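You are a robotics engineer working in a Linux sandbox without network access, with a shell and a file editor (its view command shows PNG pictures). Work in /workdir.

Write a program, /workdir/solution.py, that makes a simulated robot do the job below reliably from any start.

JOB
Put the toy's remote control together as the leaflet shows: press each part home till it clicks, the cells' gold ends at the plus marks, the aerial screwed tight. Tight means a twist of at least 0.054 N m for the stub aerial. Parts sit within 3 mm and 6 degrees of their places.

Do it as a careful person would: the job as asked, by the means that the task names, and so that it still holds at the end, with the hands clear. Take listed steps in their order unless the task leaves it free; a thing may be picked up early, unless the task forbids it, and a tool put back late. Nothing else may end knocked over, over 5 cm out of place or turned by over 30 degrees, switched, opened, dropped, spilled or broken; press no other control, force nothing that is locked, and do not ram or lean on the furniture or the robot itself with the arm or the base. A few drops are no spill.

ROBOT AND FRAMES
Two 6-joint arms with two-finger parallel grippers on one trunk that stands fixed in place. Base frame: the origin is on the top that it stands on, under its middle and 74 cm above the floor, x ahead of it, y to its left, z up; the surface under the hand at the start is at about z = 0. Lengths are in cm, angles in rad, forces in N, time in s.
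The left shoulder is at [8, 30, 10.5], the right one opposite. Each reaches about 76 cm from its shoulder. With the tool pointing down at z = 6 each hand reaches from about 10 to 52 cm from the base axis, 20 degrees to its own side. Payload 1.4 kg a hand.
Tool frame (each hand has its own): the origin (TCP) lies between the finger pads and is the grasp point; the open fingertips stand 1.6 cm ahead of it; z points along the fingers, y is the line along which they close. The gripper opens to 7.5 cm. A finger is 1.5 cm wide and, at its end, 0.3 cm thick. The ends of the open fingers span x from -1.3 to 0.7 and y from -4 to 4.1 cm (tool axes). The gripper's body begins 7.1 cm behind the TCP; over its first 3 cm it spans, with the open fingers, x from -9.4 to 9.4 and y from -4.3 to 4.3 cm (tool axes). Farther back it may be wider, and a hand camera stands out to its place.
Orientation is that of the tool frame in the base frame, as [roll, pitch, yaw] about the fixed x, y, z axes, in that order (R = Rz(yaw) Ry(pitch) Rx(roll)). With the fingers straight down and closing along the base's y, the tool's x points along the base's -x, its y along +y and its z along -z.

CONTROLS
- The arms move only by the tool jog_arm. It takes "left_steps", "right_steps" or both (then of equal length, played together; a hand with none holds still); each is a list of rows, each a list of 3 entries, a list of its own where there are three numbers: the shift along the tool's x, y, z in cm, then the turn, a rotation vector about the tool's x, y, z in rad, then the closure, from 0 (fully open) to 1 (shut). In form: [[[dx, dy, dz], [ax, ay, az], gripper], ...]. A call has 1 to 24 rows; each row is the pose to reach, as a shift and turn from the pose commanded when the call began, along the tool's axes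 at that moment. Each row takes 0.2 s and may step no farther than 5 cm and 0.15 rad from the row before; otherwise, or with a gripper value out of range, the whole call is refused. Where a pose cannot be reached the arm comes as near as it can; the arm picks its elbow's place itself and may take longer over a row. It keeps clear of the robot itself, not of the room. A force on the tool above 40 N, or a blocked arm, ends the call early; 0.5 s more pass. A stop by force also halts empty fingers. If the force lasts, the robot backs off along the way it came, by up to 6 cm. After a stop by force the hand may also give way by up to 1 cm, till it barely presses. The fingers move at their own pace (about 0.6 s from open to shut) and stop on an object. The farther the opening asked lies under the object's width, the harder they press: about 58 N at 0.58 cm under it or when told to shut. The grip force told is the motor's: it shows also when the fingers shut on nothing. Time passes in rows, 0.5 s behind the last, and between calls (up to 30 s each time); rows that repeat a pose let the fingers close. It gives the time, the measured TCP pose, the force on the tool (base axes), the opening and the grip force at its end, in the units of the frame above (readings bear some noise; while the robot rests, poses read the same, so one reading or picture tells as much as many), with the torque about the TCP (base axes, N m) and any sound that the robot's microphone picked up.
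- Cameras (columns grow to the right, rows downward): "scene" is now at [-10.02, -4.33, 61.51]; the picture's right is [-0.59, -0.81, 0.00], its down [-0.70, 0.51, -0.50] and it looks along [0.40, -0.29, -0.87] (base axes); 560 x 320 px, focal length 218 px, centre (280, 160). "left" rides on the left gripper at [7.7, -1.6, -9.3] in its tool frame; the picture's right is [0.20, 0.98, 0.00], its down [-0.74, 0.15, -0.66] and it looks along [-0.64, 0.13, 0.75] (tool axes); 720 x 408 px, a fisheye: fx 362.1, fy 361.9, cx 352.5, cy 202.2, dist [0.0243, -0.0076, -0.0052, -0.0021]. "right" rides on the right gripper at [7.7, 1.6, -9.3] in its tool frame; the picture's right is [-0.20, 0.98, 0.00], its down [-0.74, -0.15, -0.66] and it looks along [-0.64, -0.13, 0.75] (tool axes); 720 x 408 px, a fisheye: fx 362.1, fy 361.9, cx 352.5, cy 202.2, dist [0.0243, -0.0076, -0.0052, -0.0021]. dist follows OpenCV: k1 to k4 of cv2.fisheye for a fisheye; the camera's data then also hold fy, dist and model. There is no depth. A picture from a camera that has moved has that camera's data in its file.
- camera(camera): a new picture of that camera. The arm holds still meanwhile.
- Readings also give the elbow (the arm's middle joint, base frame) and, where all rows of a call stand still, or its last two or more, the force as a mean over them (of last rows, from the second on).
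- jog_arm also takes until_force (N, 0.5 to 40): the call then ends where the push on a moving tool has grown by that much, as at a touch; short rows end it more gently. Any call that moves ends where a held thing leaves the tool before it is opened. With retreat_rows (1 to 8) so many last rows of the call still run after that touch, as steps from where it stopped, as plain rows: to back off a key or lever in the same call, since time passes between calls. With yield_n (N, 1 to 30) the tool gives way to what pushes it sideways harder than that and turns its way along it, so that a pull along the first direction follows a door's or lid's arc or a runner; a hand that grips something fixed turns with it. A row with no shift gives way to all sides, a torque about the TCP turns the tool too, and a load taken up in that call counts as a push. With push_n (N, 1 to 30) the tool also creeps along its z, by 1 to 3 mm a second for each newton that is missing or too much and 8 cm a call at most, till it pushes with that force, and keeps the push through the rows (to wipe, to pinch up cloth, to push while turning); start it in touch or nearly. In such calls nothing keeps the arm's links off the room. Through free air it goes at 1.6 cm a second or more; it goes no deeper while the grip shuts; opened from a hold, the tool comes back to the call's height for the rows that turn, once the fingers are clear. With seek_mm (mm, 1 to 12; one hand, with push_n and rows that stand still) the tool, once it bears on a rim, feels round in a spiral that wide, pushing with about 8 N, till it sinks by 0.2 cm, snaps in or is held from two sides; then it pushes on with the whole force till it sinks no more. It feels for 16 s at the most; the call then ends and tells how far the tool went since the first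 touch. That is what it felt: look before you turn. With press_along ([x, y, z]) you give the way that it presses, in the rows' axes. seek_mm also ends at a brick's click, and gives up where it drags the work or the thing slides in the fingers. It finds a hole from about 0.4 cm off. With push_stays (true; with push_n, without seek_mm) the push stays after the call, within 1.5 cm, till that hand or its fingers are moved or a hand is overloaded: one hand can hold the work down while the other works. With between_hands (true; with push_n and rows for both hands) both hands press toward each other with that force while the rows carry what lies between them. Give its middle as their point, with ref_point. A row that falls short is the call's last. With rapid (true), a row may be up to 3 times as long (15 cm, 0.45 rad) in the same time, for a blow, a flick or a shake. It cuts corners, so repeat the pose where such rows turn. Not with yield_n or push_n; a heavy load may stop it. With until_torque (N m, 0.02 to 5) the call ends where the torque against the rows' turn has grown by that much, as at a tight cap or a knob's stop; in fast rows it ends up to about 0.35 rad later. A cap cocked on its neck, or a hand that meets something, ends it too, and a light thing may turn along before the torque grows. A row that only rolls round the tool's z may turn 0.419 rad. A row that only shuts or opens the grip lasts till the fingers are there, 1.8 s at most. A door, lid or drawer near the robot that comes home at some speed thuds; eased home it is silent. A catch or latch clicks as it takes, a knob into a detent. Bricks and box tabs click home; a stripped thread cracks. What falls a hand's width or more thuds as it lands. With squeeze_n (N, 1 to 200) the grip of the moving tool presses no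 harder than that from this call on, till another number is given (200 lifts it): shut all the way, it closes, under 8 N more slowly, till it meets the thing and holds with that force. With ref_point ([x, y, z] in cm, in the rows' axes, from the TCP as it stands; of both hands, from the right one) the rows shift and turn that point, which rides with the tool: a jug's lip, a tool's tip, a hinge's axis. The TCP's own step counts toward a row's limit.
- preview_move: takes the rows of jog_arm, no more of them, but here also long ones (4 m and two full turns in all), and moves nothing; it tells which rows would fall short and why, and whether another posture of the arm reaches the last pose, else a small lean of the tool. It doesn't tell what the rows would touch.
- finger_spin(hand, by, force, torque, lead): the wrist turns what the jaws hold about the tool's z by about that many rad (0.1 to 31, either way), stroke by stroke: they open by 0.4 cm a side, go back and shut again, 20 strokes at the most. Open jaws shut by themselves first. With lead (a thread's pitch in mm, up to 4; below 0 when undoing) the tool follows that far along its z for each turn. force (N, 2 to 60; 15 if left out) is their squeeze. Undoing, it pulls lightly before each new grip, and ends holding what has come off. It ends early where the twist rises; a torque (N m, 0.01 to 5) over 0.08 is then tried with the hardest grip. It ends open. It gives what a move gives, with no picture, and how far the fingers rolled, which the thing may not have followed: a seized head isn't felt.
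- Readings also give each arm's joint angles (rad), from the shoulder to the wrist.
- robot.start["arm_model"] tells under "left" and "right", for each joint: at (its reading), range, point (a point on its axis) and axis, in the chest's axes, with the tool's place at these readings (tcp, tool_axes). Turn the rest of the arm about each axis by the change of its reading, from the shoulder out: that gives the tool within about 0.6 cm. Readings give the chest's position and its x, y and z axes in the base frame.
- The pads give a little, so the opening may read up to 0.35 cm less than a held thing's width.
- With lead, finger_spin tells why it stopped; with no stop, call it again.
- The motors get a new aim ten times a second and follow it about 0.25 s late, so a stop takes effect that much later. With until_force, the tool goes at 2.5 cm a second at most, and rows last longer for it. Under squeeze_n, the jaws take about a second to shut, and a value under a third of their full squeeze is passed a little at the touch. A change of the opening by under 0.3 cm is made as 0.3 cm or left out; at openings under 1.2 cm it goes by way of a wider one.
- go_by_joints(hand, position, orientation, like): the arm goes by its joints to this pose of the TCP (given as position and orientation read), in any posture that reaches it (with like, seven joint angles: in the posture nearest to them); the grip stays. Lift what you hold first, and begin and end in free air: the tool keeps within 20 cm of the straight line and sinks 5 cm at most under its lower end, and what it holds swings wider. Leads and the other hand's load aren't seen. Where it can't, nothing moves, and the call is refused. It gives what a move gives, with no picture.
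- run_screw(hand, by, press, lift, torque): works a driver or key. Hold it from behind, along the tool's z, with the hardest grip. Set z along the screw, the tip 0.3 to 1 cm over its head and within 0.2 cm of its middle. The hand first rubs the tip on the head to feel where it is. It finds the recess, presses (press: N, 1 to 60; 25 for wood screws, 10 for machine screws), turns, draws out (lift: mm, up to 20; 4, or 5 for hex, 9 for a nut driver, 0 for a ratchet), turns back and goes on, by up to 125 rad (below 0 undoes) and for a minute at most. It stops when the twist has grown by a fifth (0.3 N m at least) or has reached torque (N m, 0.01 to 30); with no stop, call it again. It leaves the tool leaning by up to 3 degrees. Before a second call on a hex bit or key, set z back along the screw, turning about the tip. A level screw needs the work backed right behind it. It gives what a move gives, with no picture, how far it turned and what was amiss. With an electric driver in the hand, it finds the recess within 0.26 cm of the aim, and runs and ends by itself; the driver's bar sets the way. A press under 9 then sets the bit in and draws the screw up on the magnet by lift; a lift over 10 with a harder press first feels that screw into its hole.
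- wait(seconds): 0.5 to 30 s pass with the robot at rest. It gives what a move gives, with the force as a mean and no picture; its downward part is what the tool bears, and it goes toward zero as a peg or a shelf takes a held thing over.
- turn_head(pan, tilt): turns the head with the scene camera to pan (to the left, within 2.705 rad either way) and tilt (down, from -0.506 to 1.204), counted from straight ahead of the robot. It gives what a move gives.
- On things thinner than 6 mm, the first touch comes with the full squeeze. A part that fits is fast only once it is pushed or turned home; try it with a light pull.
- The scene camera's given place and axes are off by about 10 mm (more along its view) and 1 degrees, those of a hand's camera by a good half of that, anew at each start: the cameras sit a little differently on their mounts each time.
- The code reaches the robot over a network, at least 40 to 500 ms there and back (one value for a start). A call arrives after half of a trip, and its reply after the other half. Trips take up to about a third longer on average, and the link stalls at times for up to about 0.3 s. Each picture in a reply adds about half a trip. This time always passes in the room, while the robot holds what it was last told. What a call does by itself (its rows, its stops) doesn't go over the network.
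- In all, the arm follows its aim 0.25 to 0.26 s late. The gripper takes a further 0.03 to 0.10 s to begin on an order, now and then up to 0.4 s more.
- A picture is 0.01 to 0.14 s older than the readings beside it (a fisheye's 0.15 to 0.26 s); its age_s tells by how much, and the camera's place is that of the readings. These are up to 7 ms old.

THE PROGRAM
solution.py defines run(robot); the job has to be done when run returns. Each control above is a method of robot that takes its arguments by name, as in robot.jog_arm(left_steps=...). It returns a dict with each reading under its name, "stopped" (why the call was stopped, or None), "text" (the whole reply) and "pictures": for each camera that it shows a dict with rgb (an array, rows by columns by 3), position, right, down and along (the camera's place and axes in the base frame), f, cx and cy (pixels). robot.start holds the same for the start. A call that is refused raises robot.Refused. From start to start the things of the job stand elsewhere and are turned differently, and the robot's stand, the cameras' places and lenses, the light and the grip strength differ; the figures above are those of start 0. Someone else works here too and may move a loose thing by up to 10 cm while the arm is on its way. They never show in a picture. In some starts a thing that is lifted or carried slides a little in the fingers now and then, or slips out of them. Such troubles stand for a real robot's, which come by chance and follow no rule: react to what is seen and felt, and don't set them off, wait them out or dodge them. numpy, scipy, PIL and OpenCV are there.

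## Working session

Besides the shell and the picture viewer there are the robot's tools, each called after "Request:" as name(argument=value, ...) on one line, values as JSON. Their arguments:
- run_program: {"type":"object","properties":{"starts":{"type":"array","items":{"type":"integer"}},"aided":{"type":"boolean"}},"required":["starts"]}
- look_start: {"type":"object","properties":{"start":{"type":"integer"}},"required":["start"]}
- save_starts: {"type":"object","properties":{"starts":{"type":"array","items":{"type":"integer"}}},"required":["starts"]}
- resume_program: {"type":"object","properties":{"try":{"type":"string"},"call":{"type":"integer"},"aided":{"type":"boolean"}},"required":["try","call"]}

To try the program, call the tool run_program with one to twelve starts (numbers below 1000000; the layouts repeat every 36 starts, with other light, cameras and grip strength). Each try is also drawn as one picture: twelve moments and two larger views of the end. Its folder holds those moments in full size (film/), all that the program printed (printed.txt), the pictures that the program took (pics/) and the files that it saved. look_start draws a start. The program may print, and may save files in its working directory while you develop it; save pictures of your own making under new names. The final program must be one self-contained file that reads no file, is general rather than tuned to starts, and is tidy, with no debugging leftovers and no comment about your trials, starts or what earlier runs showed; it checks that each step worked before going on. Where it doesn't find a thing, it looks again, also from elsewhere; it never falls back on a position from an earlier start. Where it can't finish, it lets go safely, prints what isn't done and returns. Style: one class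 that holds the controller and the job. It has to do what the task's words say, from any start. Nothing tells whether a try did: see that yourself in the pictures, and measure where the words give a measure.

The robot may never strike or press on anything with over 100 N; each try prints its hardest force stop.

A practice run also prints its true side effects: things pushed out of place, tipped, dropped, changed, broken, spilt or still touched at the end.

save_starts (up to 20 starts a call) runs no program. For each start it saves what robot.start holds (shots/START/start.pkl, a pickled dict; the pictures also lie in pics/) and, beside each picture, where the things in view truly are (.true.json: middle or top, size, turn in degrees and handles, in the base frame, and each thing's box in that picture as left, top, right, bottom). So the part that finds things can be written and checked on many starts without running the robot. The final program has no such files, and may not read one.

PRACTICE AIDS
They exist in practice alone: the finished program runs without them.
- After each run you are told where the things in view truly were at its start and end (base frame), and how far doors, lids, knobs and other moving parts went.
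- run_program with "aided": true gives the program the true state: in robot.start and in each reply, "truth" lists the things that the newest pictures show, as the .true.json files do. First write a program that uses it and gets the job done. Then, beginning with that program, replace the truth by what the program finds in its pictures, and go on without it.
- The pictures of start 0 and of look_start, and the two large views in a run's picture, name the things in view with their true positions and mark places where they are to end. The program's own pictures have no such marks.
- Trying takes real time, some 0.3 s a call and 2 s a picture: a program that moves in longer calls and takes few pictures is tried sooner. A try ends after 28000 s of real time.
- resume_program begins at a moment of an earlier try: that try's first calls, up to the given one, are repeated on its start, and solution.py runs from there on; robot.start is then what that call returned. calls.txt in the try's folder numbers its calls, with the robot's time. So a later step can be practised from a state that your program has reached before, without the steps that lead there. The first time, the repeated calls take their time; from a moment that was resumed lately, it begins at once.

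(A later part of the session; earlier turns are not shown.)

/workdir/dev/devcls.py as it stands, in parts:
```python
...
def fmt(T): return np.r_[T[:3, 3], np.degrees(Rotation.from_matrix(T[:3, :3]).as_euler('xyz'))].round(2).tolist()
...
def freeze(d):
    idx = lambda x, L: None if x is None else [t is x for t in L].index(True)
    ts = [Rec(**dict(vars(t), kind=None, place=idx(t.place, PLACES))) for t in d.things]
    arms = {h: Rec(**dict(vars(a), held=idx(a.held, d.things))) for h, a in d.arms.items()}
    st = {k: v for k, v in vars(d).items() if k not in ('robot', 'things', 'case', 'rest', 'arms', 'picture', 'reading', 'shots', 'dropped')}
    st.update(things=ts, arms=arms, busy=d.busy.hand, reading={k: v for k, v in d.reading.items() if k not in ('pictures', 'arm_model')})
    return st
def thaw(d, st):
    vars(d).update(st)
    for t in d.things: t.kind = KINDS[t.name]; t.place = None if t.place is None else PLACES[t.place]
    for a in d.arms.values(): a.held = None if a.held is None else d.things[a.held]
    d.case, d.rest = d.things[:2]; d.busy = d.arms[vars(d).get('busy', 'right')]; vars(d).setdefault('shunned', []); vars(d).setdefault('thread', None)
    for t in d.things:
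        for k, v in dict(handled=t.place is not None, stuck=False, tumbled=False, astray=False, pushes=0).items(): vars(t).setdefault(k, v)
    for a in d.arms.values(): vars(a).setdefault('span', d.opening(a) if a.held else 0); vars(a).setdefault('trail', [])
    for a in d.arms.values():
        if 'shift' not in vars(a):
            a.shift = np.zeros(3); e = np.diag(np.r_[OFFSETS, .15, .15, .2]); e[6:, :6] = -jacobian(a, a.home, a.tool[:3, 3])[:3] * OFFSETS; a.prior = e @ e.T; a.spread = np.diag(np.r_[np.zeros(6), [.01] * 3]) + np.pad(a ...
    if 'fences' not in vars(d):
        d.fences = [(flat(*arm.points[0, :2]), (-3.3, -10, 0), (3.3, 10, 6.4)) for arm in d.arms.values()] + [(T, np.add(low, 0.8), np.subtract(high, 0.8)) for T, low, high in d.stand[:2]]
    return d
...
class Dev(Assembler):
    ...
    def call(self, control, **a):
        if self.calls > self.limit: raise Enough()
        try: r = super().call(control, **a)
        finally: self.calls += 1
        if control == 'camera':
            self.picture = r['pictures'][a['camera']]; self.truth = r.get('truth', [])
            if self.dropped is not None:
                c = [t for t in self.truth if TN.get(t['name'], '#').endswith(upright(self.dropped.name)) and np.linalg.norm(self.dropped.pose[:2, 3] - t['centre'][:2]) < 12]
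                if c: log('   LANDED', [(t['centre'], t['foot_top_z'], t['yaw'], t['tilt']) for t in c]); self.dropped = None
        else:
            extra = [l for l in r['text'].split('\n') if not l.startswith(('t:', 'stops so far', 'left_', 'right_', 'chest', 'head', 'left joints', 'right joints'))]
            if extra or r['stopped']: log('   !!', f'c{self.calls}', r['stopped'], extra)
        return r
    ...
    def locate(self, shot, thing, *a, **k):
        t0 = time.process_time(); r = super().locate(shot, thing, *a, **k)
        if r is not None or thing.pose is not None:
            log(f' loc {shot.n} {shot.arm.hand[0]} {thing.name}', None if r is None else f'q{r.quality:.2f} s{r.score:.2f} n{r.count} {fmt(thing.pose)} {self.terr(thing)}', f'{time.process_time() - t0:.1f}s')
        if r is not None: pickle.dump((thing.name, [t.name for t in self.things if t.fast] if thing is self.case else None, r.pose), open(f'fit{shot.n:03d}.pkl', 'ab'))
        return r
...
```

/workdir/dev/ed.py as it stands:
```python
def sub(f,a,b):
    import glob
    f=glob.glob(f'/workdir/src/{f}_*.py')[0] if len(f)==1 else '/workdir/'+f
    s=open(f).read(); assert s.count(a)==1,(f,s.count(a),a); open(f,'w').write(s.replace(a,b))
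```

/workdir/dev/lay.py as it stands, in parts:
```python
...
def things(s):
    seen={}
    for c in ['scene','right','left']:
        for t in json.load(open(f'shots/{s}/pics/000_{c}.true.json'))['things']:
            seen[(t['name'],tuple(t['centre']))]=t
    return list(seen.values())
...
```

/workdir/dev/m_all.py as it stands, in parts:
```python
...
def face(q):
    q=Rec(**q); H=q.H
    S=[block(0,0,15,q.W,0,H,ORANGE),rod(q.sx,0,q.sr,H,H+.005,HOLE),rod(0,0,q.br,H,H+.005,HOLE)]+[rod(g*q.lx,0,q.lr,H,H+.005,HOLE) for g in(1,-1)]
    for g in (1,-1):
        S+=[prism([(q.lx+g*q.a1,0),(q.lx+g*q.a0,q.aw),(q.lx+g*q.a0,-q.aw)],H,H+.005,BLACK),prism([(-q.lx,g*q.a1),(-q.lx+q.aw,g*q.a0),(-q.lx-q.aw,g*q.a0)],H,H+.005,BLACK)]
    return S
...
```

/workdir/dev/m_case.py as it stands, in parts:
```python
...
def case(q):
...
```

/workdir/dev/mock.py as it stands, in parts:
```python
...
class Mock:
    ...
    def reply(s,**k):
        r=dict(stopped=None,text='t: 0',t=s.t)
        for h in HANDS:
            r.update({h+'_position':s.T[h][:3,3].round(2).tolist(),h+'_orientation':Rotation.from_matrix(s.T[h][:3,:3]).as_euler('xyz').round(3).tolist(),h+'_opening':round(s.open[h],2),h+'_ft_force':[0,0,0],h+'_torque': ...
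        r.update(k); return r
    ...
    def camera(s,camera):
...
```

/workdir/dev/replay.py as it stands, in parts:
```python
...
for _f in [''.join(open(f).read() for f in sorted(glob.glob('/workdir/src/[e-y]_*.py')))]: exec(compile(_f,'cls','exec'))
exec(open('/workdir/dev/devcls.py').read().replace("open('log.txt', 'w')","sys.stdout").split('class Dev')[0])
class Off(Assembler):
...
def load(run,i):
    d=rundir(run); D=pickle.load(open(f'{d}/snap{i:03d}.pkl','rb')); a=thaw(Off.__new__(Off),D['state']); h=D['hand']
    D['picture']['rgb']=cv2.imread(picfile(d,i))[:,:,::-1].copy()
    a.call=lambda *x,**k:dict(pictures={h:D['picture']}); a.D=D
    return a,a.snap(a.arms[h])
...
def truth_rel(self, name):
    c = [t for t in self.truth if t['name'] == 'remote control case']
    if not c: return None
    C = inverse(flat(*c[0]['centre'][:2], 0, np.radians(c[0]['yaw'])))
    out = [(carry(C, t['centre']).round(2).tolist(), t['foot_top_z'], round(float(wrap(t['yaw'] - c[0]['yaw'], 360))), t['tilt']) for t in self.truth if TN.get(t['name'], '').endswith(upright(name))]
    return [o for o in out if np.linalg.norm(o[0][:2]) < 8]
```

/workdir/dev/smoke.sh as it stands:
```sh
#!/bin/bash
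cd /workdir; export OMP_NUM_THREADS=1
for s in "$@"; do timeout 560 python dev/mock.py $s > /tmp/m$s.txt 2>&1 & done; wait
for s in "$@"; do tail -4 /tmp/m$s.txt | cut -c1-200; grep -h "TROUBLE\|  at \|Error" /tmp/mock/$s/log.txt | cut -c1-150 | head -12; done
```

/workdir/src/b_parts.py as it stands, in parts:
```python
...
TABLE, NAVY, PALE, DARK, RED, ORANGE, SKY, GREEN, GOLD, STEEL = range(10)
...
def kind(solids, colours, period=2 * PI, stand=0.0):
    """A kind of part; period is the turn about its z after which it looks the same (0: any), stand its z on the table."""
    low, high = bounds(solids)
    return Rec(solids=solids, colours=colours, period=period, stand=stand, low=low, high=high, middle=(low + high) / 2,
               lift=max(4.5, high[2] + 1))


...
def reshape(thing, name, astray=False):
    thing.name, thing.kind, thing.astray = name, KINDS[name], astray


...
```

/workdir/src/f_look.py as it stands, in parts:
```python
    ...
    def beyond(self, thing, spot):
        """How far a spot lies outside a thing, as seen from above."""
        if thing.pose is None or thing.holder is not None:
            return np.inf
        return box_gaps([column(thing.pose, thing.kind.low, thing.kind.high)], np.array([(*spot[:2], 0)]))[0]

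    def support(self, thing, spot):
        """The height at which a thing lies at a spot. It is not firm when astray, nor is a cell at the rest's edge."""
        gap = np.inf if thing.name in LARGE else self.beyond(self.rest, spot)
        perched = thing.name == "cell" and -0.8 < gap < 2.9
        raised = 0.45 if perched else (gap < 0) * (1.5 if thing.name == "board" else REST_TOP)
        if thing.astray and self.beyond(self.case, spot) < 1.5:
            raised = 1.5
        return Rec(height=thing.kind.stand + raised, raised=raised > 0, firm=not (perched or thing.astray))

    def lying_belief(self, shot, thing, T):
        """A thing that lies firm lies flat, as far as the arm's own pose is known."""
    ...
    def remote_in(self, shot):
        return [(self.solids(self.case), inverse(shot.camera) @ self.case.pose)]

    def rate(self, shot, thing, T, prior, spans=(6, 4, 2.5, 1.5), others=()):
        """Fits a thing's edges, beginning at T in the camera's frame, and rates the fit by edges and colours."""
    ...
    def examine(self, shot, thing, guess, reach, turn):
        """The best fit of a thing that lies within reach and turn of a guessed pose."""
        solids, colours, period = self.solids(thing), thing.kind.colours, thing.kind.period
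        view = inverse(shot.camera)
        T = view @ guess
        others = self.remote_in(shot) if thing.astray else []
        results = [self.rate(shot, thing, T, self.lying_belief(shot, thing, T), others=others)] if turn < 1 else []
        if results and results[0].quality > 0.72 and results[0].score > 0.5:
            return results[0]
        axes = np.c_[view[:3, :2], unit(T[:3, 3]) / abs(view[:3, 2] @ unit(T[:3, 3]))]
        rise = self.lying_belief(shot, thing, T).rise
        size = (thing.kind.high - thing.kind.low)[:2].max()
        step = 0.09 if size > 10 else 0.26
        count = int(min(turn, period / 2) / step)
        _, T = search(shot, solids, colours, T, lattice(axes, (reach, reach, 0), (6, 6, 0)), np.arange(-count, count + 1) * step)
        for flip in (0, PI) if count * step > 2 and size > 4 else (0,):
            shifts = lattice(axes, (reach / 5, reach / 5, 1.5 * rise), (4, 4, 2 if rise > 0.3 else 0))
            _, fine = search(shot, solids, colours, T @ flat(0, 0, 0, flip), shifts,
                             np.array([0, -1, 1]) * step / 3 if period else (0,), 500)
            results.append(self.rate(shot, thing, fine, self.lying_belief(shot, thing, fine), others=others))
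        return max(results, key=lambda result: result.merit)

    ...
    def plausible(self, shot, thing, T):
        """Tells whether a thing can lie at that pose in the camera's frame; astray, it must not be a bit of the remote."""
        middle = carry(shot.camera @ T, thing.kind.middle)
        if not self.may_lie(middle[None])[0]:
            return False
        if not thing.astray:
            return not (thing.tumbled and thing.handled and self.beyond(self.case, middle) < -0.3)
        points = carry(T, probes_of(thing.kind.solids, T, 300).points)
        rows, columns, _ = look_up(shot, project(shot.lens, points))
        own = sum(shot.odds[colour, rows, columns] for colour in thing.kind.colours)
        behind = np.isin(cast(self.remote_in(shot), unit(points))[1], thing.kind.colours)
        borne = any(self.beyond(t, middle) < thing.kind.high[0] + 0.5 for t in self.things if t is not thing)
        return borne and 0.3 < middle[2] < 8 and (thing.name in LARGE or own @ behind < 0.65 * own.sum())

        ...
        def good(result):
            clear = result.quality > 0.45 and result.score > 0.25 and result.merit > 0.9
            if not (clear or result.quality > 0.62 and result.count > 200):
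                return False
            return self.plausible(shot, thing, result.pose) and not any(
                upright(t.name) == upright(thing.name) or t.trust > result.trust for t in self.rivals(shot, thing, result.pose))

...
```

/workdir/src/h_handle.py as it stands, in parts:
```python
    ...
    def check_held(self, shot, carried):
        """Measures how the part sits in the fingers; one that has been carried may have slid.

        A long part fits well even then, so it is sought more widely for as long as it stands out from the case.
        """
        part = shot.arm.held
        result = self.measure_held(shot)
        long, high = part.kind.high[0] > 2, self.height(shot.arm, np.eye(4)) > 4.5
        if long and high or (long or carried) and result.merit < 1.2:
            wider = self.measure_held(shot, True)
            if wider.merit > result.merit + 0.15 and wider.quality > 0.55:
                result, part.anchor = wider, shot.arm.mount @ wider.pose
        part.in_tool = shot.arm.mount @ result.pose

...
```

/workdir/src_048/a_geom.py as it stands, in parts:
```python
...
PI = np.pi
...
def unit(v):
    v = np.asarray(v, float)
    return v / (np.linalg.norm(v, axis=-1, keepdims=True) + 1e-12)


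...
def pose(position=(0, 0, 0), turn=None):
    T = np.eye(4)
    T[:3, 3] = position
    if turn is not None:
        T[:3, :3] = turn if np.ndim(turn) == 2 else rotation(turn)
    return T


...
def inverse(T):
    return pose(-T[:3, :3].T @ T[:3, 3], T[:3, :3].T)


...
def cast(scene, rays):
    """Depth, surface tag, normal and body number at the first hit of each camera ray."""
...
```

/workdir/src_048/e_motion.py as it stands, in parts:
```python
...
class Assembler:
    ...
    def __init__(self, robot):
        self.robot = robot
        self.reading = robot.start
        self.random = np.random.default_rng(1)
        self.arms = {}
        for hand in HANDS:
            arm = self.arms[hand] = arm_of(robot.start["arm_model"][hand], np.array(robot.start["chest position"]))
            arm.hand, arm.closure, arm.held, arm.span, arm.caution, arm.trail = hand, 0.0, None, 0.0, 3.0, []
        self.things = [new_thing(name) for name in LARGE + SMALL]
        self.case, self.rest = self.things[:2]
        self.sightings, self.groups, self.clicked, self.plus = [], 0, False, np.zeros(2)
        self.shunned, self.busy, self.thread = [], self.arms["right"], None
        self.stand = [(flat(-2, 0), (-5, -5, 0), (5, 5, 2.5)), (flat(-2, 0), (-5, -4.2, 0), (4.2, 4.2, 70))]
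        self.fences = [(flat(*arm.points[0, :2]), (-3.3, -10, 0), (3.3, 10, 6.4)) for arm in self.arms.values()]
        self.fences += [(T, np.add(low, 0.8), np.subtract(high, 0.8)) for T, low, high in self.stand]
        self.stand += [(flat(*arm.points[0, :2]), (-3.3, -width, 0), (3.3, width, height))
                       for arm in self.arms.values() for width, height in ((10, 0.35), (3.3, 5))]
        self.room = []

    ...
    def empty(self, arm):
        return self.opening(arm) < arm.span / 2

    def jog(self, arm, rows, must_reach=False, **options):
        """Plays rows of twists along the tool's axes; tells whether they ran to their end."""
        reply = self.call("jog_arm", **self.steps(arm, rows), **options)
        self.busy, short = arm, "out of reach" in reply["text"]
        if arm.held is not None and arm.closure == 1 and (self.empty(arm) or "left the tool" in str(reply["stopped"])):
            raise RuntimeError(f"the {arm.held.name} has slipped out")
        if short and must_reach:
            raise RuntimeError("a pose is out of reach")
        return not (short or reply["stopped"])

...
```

View /workdir/pics/m.png

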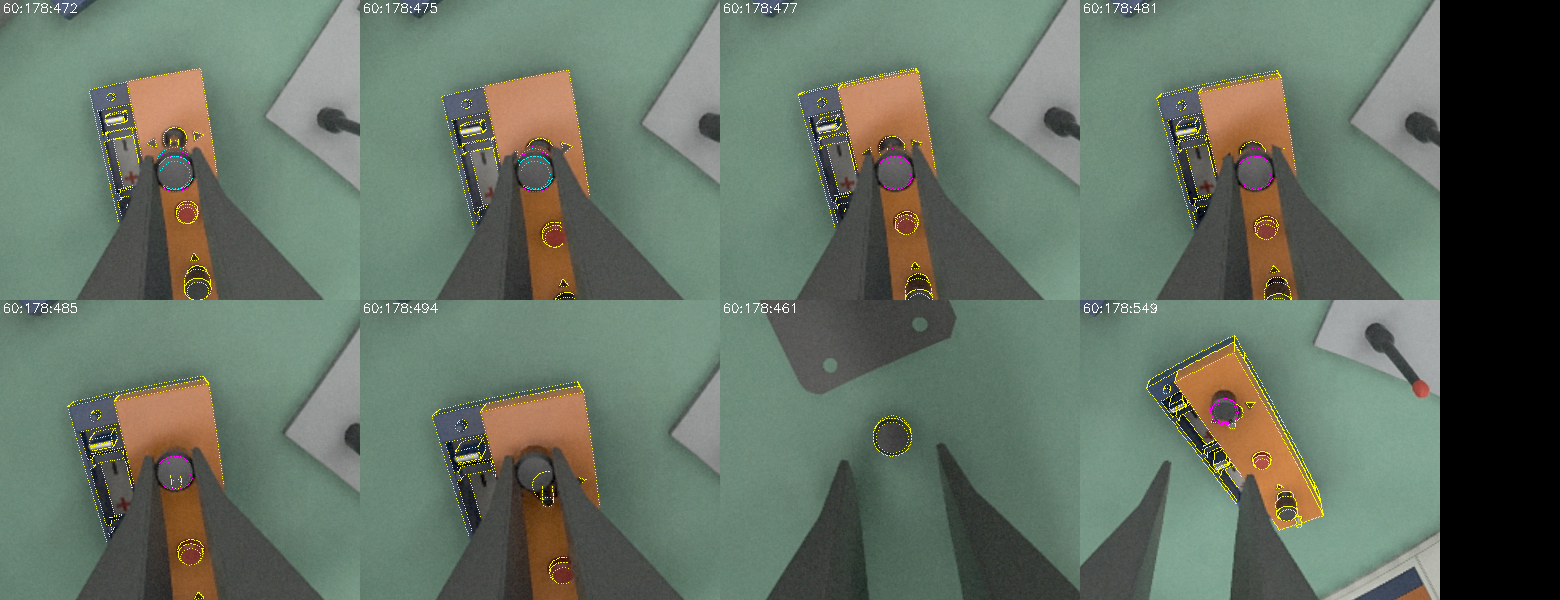

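```bash
cd /workdir; export OMP_NUM_THREADS=1; python - <<'EOF'
exec(open('dev/ed.py').read())
sub('h','''        A long part fits well even then, so it is sought more widely for as long as it stands out from the case.
''','''        A long part fits well even then, so it is sought more widely for as long as it stands out from the case. A true
        slide shows as a shift in the picture; a fit that differs in depth alone is a false one.
''')
sub('h','''            if wider.merit > result.merit + 0.15 and wider.quality > 0.55:
''','''            sight, slide = unit(result.pose[:3, 3]), (wider.pose - result.pose)[:3, 3]
            shows = abs(sight @ slide) < 1.5 * np.linalg.norm(np.cross(sight, slide)) + 0.2
            if shows and wider.merit > result.merit + 0.15 and wider.quality > 0.55:
''')
sub('e','''        if arm.held is not None and arm.closure == 1 and (self.empty(arm) or "left the tool" in str(reply["stopped"])):
            raise RuntimeError(f"the {arm.held.name} has slipped out")
''','''        for hand in self.arms.values():
            if hand.held is not None and hand.closure == 1 and (self.empty(hand) or "left the tool" in str(reply["stopped"])):
                raise RuntimeError(f"the {hand.held.name} has slipped out")
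''')
sub('dev/devcls.py','''            if self.dropped is not None:''','''            if self.dropped is not None and self.dropped.pose is not None:''')
EOF
grep -n "loc .* knob" runs/060_start178/log.txt | awk -F'loc ' '$2+0>545' | grep -v None | cut -c1-140 | head -30; python dev/cat.py 1 180,0,570,280 60:178:549r,551r,554r,557r,559r,551,549c,554c; sed -n '/def lying_belief/,/def remote_in/p' src/f_look.py
```

```text
501: loc 549 l knob q0.66 s0.56 n66 [16.84, 2.17, 2.68, 25.46, -13.79, -137.94] e0.4 3.2s
503: loc 551 l knob q0.51 s0.65 n35 [16.47, -0.69, 0.43, -12.92, -22.09, -20.72] e3.3 WRONG 3.3s
564: loc 616 r lying knob q0.74 s0.43 n16 [-5.92, -10.06, 0.01, -0.04, -0.01, 22.37] e26.1 WRONG 3.2s
588: loc 642 r lying knob q0.74 s0.46 n16 [7.47, 1.67, 0.0, -0.03, -0.01, 32.75] e9.4 WRONG 3.3s
639: loc 708 r lying knob q0.67 s0.42 n16 [58.5, -42.38, 0.01, -0.05, 0.01, -132.22] e52.8 WRONG 0.8s
657: loc 722 l lying knob q0.68 s0.60 n21 [16.55, 0.14, 1.27, -22.31, -4.88, -169.06] e2.9 3.0s
667: loc 734 l knob q0.59 s0.42 n43 [15.95, 0.12, 1.84, 5.06, -7.99, -158.7] e2.7 2.8s
677: loc 744 l lying knob q0.72 s0.58 n16 [12.17, -0.04, -0.27, 24.55, 3.48, -21.47] e5.7 WRONG 3.3s
683: loc 752 l knob q0.72 s0.63 n27 [16.81, -0.06, 0.41, 9.28, -18.23, -9.54] e2.9 3.3s
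775: loc 870 r lying knob q0.67 s0.66 n21 [19.79, 8.02, 0.61, 0.06, -0.0, -28.58] e6.0 WRONG 3.2s
826: loc 932 l lying knob q0.77 s0.65 n18 [16.44, 1.34, 1.49, 30.45, 6.88, 10.68] e1.8 3.0s
830: loc 936 l knob q0.72 s0.39 n53 [16.31, 0.19, 1.37, 11.65, -13.2, 9.89] e2.8 3.2s
832: loc 939 r knob q0.70 s0.45 n29 [16.12, -1.13, -0.08, -17.41, 9.85, 2.36] e3.8 WRONG 3.7s
876: loc 1009 r lying knob q0.74 s0.45 n17 [-13.46, -1.51, 0.0, -0.01, -0.0, 0.75] e38.3 WRONG 2.3s
888: loc 1034 l knob q0.72 s0.48 n35 [21.33, -2.72, 0.96, 25.72, -18.5, -34.79] e3.9 WRONG 1.9s
890: loc 1037 r knob q0.60 s0.63 n30 [16.93, -1.37, -0.11, -8.56, -3.3, 10.66] e4.1 WRONG 3.9s
892: loc 1039 r lying knob q0.50 s0.51 n32 [16.85, -1.28, -0.05, -24.04, 4.85, 21.02] e3.8 WRONG 4.0s
898: loc 1047 r knob q0.76 s0.48 n45 [16.23, -1.19, -0.14, -18.23, 17.78, 14.6] e3.8 WRONG 4.0s
902: loc 1051 r knob q0.73 s0.41 n36 [17.16, -1.64, 0.19, -0.68, 13.28, -0.33] e4.5 WRONG 4.2s
904: loc 1054 l knob q0.55 s0.59 n26 [16.61, -0.08, 0.32, 9.39, -11.9, 35.67] e3.0 WRONG 3.6s
908: loc 1059 r lying knob q0.70 s0.67 n33 [16.72, -1.38, -0.13, -25.22, 6.17, 40.45] e3.9 WRONG 3.1s
918: loc 1069 r knob q0.79 s0.26 n27 [16.7, -1.43, 0.2, -12.45, 13.67, 47.6] e4.0 WRONG 4.0s
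920: loc 1072 l knob q0.70 s0.50 n37 [16.89, 0.25, 1.51, 6.96, -24.98, -18.56] e2.5 3.4s
1029: loc 1188 l lying knob q0.76 s0.68 n19 [13.44, 0.22, 0.4, -33.14, -4.09, -171.01] e4.4 WRONG 3.4s
1031: loc 1190 l knob q0.60 s0.51 n34 [16.39, 0.62, 1.4, -9.67, 11.87, 159.18] e2.3 3.6s
1033: loc 1192 l knob q0.62 s0.47 n41 [16.86, -0.13, 0.58, 6.86, -30.31, 8.05] e3.0 WRONG 2.6s
1057: loc 1216 l lying knob q0.78 s0.65 n20 [13.23, 0.03, 0.25, 17.05, -6.19, -1.03] e4.7 WRONG 3.5s
1063: loc 1224 l knob q0.56 s0.61 n24 [17.0, -0.34, -0.06, 9.65, -14.49, -10.52] e3.2 WRONG 3.0s
1134: loc 1316 r lying knob q0.72 s0.51 n16 [-4.12, -28.75, 0.0, -0.05, 0.01, 27.77] e37.9 WRONG 2.6s
1140: loc 1324 r lying knob q0.70 s0.45 n17 [11.22, -29.98, 0.01, -0.08, 0.01, 78.87] e31.4 WRONG 3.2s
    def lying_belief(self, shot, thing, T):
        """A thing that lies firm lies flat, as far as the arm's own pose is known."""
        world = shot.camera @ T
        support = self.support(thing, world[:2, 3])
        height = world[2, 3] if thing.astray else support.height if shot.floor is None else shot.floor
        level = flat(*world[:2, 3], height, yaw_of(world))
        J = np.kron(np.eye(2), level[:3, :3].T) @ sensitivity(shot.arm, shot.joints + shot.arm.bias, world[:3, 3])
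        own = [3, 3, 0.15, 0.01, 0.01, 0.5] if support.firm else [3, 3, 0.15, 0.01, 0.15, 0.5]
        if thing.astray:
            own[2:5] = 0.8, 0.2, 0.2
        if shot.floor is not None:
            J[2], own[2] = 0, 0.02
        spread = J @ shot.arm.spread @ J.T + np.diag(np.square(own))
        return Rec(pose=inverse(shot.camera) @ level, information=np.linalg.inv(spread), rise=np.sqrt(spread[2, 2]))

    def remote_in(self, shot):
```

View /workdir/pics/m.png

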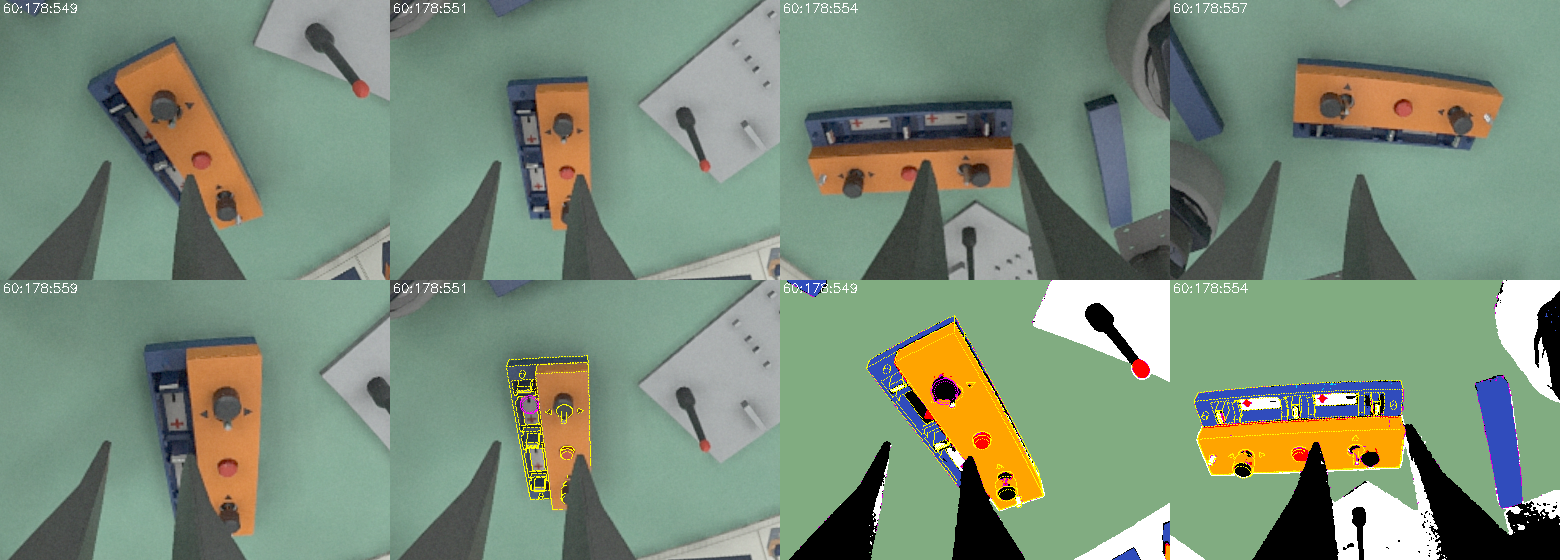

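```bash
cd /workdir; export OMP_NUM_THREADS=1; python - <<'EOF'
exec(open('dev/ed.py').read())
sub('f','''        behind = np.isin(cast(self.remote_in(shot), unit(points))[1], thing.kind.colours)
''','''        alike = [NAVY, PALE, DARK, STEEL] if thing.kind.colours == [DARK] else thing.kind.colours
        behind = np.isin(cast(self.remote_in(shot), unit(points))[1], alike)
''')
EOF
cat > /tmp/t25.py <<'EOF'
exec(open('/workdir/dev/replay.py').read())
for i in (549,551,554,557,559):
    a,shot=load('60:178',i); k=[t for t in a.things if 'knob' in t.name and t.seated is None][0]
    if i==551: good=(k.pose.copy(),k.name,k.astray)
    if i>551: k.pose=good[0].copy(); reshape(k,*good[1:])
    ex=a.examine
    def spy(shot,thing,guess,reach,turn):
        r=ex(shot,thing,guess,reach,turn)
        if thing is k and thing.astray and thing.name=='knob': print('    ',reach,'q%.2f s%.2f n%d'%(r.quality,r.score,r.count),fmt(inverse(a.case.pose)@shot.camera@r.pose),a.plausible(shot,thing,r.pose))
        return r
    a.examine=spy
    r=a.locate(shot,k,3.0,0.3,anywhere=True)
    print(i,truth_rel(a,'knob')[0],r and (k.name,k.astray,round(r.trust,2),fmt(inverse(a.case.pose)@k.pose)))
EOF
python /tmp/t25.py | cut -c1-170
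```

```text
     1.0 q0.66 s0.56 n66 [-4.5, 0.75, 2.62, 25.4, -13.15, -108.78] True
     3.0 q0.62 s0.32 n72 [-5.25, 1.32, 2.77, -15.7, 10.82, -98.18] True
549 ([-5.11, 1.17, 3.3], [2.7, 3.9], -146, 0) ('knob', True, np.float64(0.99), [-4.5, 0.75, 2.62, 25.4, -13.15, -108.78])
     1.0 q0.00 s0.84 n0 [-4.14, 1.14, 1.49, 1.67, 8.48, -95.0] True
     3.0 q0.32 s0.49 n35 [-4.78, -1.45, 2.09, 15.86, 5.33, -132.13] False
     0.9762047856934923 q0.00 s0.60 n0 [-3.0, 0.95, 0.2, 0.45, -0.51, 29.15] True
     0.9762047856934923 q0.51 s0.65 n35 [-3.51, -1.87, 0.3, -12.27, -22.41, 8.19] False
     0.9762047856934923 q0.25 s0.48 n22 [-13.45, -9.59, -0.0, -6.39, -3.8, 27.73] False
551 ([-5.11, 1.17, 3.3], [2.7, 3.9], -146, 0) None
     1.0 q0.25 s-0.23 n30 [-4.77, 0.61, 3.02, -18.74, 7.06, -105.37] True
     3.0 q0.00 s0.84 n0 [-5.18, 2.69, 1.39, 2.5, -0.6, -156.22] True
     0.9762047856934923 q0.00 s0.80 n0 [-5.33, 3.94, 0.23, -5.4, -1.05, -29.39] True
     0.9762047856934923 q0.62 s0.09 n55 [-5.41, -2.81, 2.05, 2.76, 5.57, 45.69] False
     0.9762047856934923 q0.00 s0.54 n0 [6.06, 5.73, -1.1, -0.93, -1.08, 31.37] False
     0.9762047856934923 q0.14 s0.47 n16 [-8.35, 23.42, -0.18, 0.65, -9.41, 37.06] True
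554 ([-5.11, 1.17, 3.3], [2.7, 3.9], -146, 0) None
     1.0 q0.27 s0.13 n41 [-4.78, 1.86, 3.96, 5.83, 10.69, -115.84] True
     3.0 q0.00 s0.48 n0 [-4.85, 0.0, 1.34, -0.01, 0.44, -108.8] True
     0.9762047856934923 q0.00 s0.54 n0 [-4.77, -0.61, 0.16, 0.3, -0.32, 29.14] True
     0.9762047856934923 q0.00 s0.16 n0 [6.07, -1.37, 0.03, 5.86, 10.76, 74.39] False
     0.9762047856934923 q0.40 s-0.27 n6 [2.11, 2.42, 0.21, -0.19, -2.19, 27.8] False
     0.9762047856934923 q0.05 s0.52 n5 [-14.86, -5.72, 0.89, -5.76, 6.36, 34.67] False
557 ([-5.11, 1.17, 3.3], [2.7, 3.9], -146, 0) None
     1.0 q0.12 s-0.06 n25 [-4.58, 0.57, 3.16, 21.28, 11.05, -135.65] False
     3.0 q0.00 s0.60 n0 [-3.68, 1.26, 1.38, 0.06, 0.5, -109.05] True
     0.9762047856934923 q0.00 s0.66 n0 [-3.07, 1.35, 0.2, 0.29, -0.41, 28.89] True
     0.9762047856934923 q0.50 s0.39 n25 [-2.73, -1.53, -0.09, 9.98, -29.16, 17.86] False
     0.9762047856934923 q0.00 s0.50 n0 [9.04, 1.34, 0.25, 0.29, -0.41, 28.89] False
     0.9762047856934923 q0.12 s0.40 n6 [-0.85, 13.91, 0.12, 0.63, -2.03, 1.77] True
559 ([-5.11, 1.17, 3.3], [2.7, 3.9], -146, 0) None
```

```bash
cd /workdir; export OMP_NUM_THREADS=1; python - <<'EOF'
exec(open('dev/ed.py').read())
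sub('f','''            raised = 1.5
''','''            raised = 2.65 if self.face.fast and self.beyond(self.face, spot) < 0.3 else 1.5
''')
sub('f','''        for flip in (0, PI) if count * step > 2 and size > 4 else (0,):
''','''        if thing.astray:
            results.append(self.rate(shot, thing, T, self.lying_belief(shot, thing, T), others=others))
        for flip in (0, PI) if count * step > 2 and size > 4 else (0,):
''')
sub('e','''        self.case, self.rest = self.things[:2]
''','''        self.case, self.rest, self.face = self.things[:3]
''')
sub('dev/devcls.py',"'case', 'rest', 'arms'","'case', 'rest', 'face', 'arms'")
sub('dev/devcls.py',"d.case, d.rest = d.things[:2]","d.case, d.rest, d.face = d.things[:3]")
EOF
python /tmp/t25.py | cut -c1-170
```

```text
     1.0 q0.66 s0.56 n66 [-4.5, 0.75, 2.62, 25.4, -13.15, -108.78] True
     3.0 q0.62 s0.32 n72 [-5.25, 1.32, 2.77, -15.7, 10.82, -98.18] True
549 ([-5.11, 1.17, 3.3], [2.7, 3.9], -146, 0) ('knob', True, np.float64(0.99), [-4.5, 0.75, 2.62, 25.4, -13.15, -108.78])
     1.0 q0.86 s0.30 n62 [-4.86, 1.14, 2.43, 3.32, -0.22, -86.17] True
     3.0 q0.32 s0.49 n35 [-4.78, -1.45, 2.09, 15.86, 5.33, -132.13] False
     0.9762047856934923 q0.86 s0.23 n63 [-5.17, 1.2, 2.86, 0.83, -3.07, 22.27] True
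     0.9762047856934923 q0.51 s0.65 n35 [-3.51, -1.87, 0.3, -12.27, -22.41, 8.19] False
     0.9762047856934923 q0.29 s0.46 n24 [-13.53, -9.43, 0.21, -2.0, -4.55, 20.41] False
551 ([-5.11, 1.17, 3.3], [2.7, 3.9], -146, 0) ('knob', True, np.float64(0.94), [-4.86, 1.14, 2.43, 3.32, -0.22, -86.17])
     1.0 q0.63 s0.18 n51 [-5.17, 1.55, 2.3, -0.66, 1.2, -102.83] True
     3.0 q0.63 s0.18 n51 [-5.17, 1.55, 2.3, -0.66, 1.2, -102.83] True
     0.9762047856934923 q0.68 s0.18 n46 [-5.15, 1.59, 2.26, -0.83, -2.19, 73.05] True
     0.9762047856934923 q0.62 s0.09 n55 [-5.41, -2.81, 2.05, 2.76, 5.57, 45.69] False
     0.9762047856934923 q0.00 s0.57 n0 [5.57, 4.59, 0.01, -0.51, -0.36, 29.0] False
     0.9762047856934923 q0.14 s0.47 n16 [-8.35, 23.42, -0.18, 0.65, -9.41, 37.06] True
554 ([-5.11, 1.17, 3.3], [2.7, 3.9], -146, 0) None
     1.0 q0.86 s0.25 n65 [-5.03, 1.03, 2.41, 1.5, 2.37, -93.16] True
     3.0 q0.82 s0.26 n68 [-5.03, 1.01, 2.39, 0.4, 2.45, -119.38] True
     0.9762047856934923 q0.86 s0.25 n66 [-5.04, 1.03, 2.42, 0.77, -2.12, 46.11] True
     0.9762047856934923 q0.00 s0.29 n0 [5.27, -0.15, 1.33, 12.19, 12.01, 1.0] False
     0.9762047856934923 q0.60 s-0.36 n17 [1.94, 2.26, -0.05, -11.92, 25.73, 25.23] False
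     0.9762047856934923 q0.08 s0.52 n10 [-15.24, -6.67, -0.32, -14.1, 15.05, 23.23] False
557 ([-5.11, 1.17, 3.3], [2.7, 3.9], -146, 0) ('knob', True, np.float64(0.9), [-5.03, 1.03, 2.41, 1.5, 2.37, -93.16])
     1.0 q0.12 s-0.06 n25 [-4.58, 0.57, 3.16, 21.28, 11.05, -135.65] False
     3.0 q0.74 s0.33 n69 [-4.97, 1.15, 2.37, -7.7, -11.12, -129.64] True
     0.9762047856934923 q0.84 s0.36 n60 [-4.94, 1.13, 2.31, -11.73, 8.38, -33.73] True
     0.9762047856934923 q0.50 s0.39 n25 [-2.73, -1.53, -0.09, 9.98, -29.16, 17.86] False
     0.9762047856934923 q0.00 s0.37 n0 [7.65, 1.48, 0.87, 42.94, 11.52, 60.57] False
     0.9762047856934923 q0.09 s0.34 n9 [-1.16, 13.39, 0.62, 4.02, -9.99, -24.33] True
559 ([-5.11, 1.17, 3.3], [2.7, 3.9], -146, 0) ('knob', True, np.float64(0.88), [-4.97, 1.15, 2.37, -7.7, -11.12, -129.64])
```

```bash
cd /workdir && ls src dev && wc -l src/*.py && cat mk.sh && cp -r src src_061 && export OMP_NUM_THREADS=1 && ./mk.sh dev/none.py && timeout 560 dev/smoke.sh 3 2>&1 | tail -30
```

```text
dev:
an1.py
base.py
case.pkl
case_cams.npy
cat.py
col0.pkl
col0.py
d1a.pkl
d1b.pkl
data1.py
devcls.py
ed.py
edges.py
exs.py
f_prev.py
fing.pkl
fing0.py
fing1.py
fingV.pkl
fit0.py
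fit_battery-cell.pkl
fit_battery-cover.pkl
fit_circuit-board.pkl
fit_face-cover.pkl
fit_horn-button.pkl
fit_lever-knob.pkl
fit_lever-switch.pkl
fit_parts-rest.pkl
fit_radio-module.pkl
fit_remote-control-case.pkl
fit_stub-aerial.pkl
fkdata.pkl
fkerr.py
kin.py
lay.py
leaf.py
lg.sh
lib.py
m_all.py
m_case.py
m_case2.py
m_ref.py
mock.py
mont.py
none.py
old
ov.sh
par_battery-cell.pkl
par_battery-cover.pkl
par_circuit-board.pkl
par_face-cover.pkl
par_horn-button.pkl
par_lever-knob.pkl
par_lever-switch.pkl
par_parts-rest.pkl
par_radio-module.pkl
par_stub-aerial.pkl
pick.py
plot.py
r_aer.py
r_cell.py
refit.py
replay.py
show.py
smoke.sh
st.py
sweep.py
sweep_21.pkl
sweep_3.pkl
t_bias.py
t_bias2.py
t_bias3.py
t_bias4.py
t_bias5.py
t_cal.py
t_cov.py
t_fing.py
t_h2.py
t_ik.py
t_loc.py
t_miss.py
t_reach.py
top.py
x_prev.py
x_prev2.py
x_prev3.py
x_rub.py
x_seek.py
x_survey.py

src:
a_geom.py
b_parts.py
c_vision.py
d_arm.py
e_motion.py
f_look.py
g_plan.py
h_handle.py
i_find.py
j_job.py
   229 src/a_geom.py
   223 src/b_parts.py
   236 src/c_vision.py
   207 src/d_arm.py
   248 src/e_motion.py
   309 src/f_look.py
   141 src/g_plan.py
   401 src/h_handle.py
   154 src/i_find.py
   230 src/j_job.py
  2378 total
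#!/bin/sh
cd /workdir; cat src/[a-y]_*.py dev/devcls.py "$1" > solution.py; shift
[ -n "$1" ] && python -c "import base64,zlib,sys;print('\nSTATE =',[base64.b64encode(zlib.compress(open(f,'rb').read())) for f in sys.argv[1:]])" "$@" >> solution.py
python -c "import ast;ast.parse(open('solution.py').read())"
mock 3 done in 179 s; robot time 842
   TROUBLE c225 the lying switch has been moved
      at pick:1666 < fetch:1586 < stand_up:2217 < bring:2230 < fit_part:2310
   TROUBLE c561 the aerial does not go onto its pins
      at insert:1841 < bring:2235 < fit_part:2310
```

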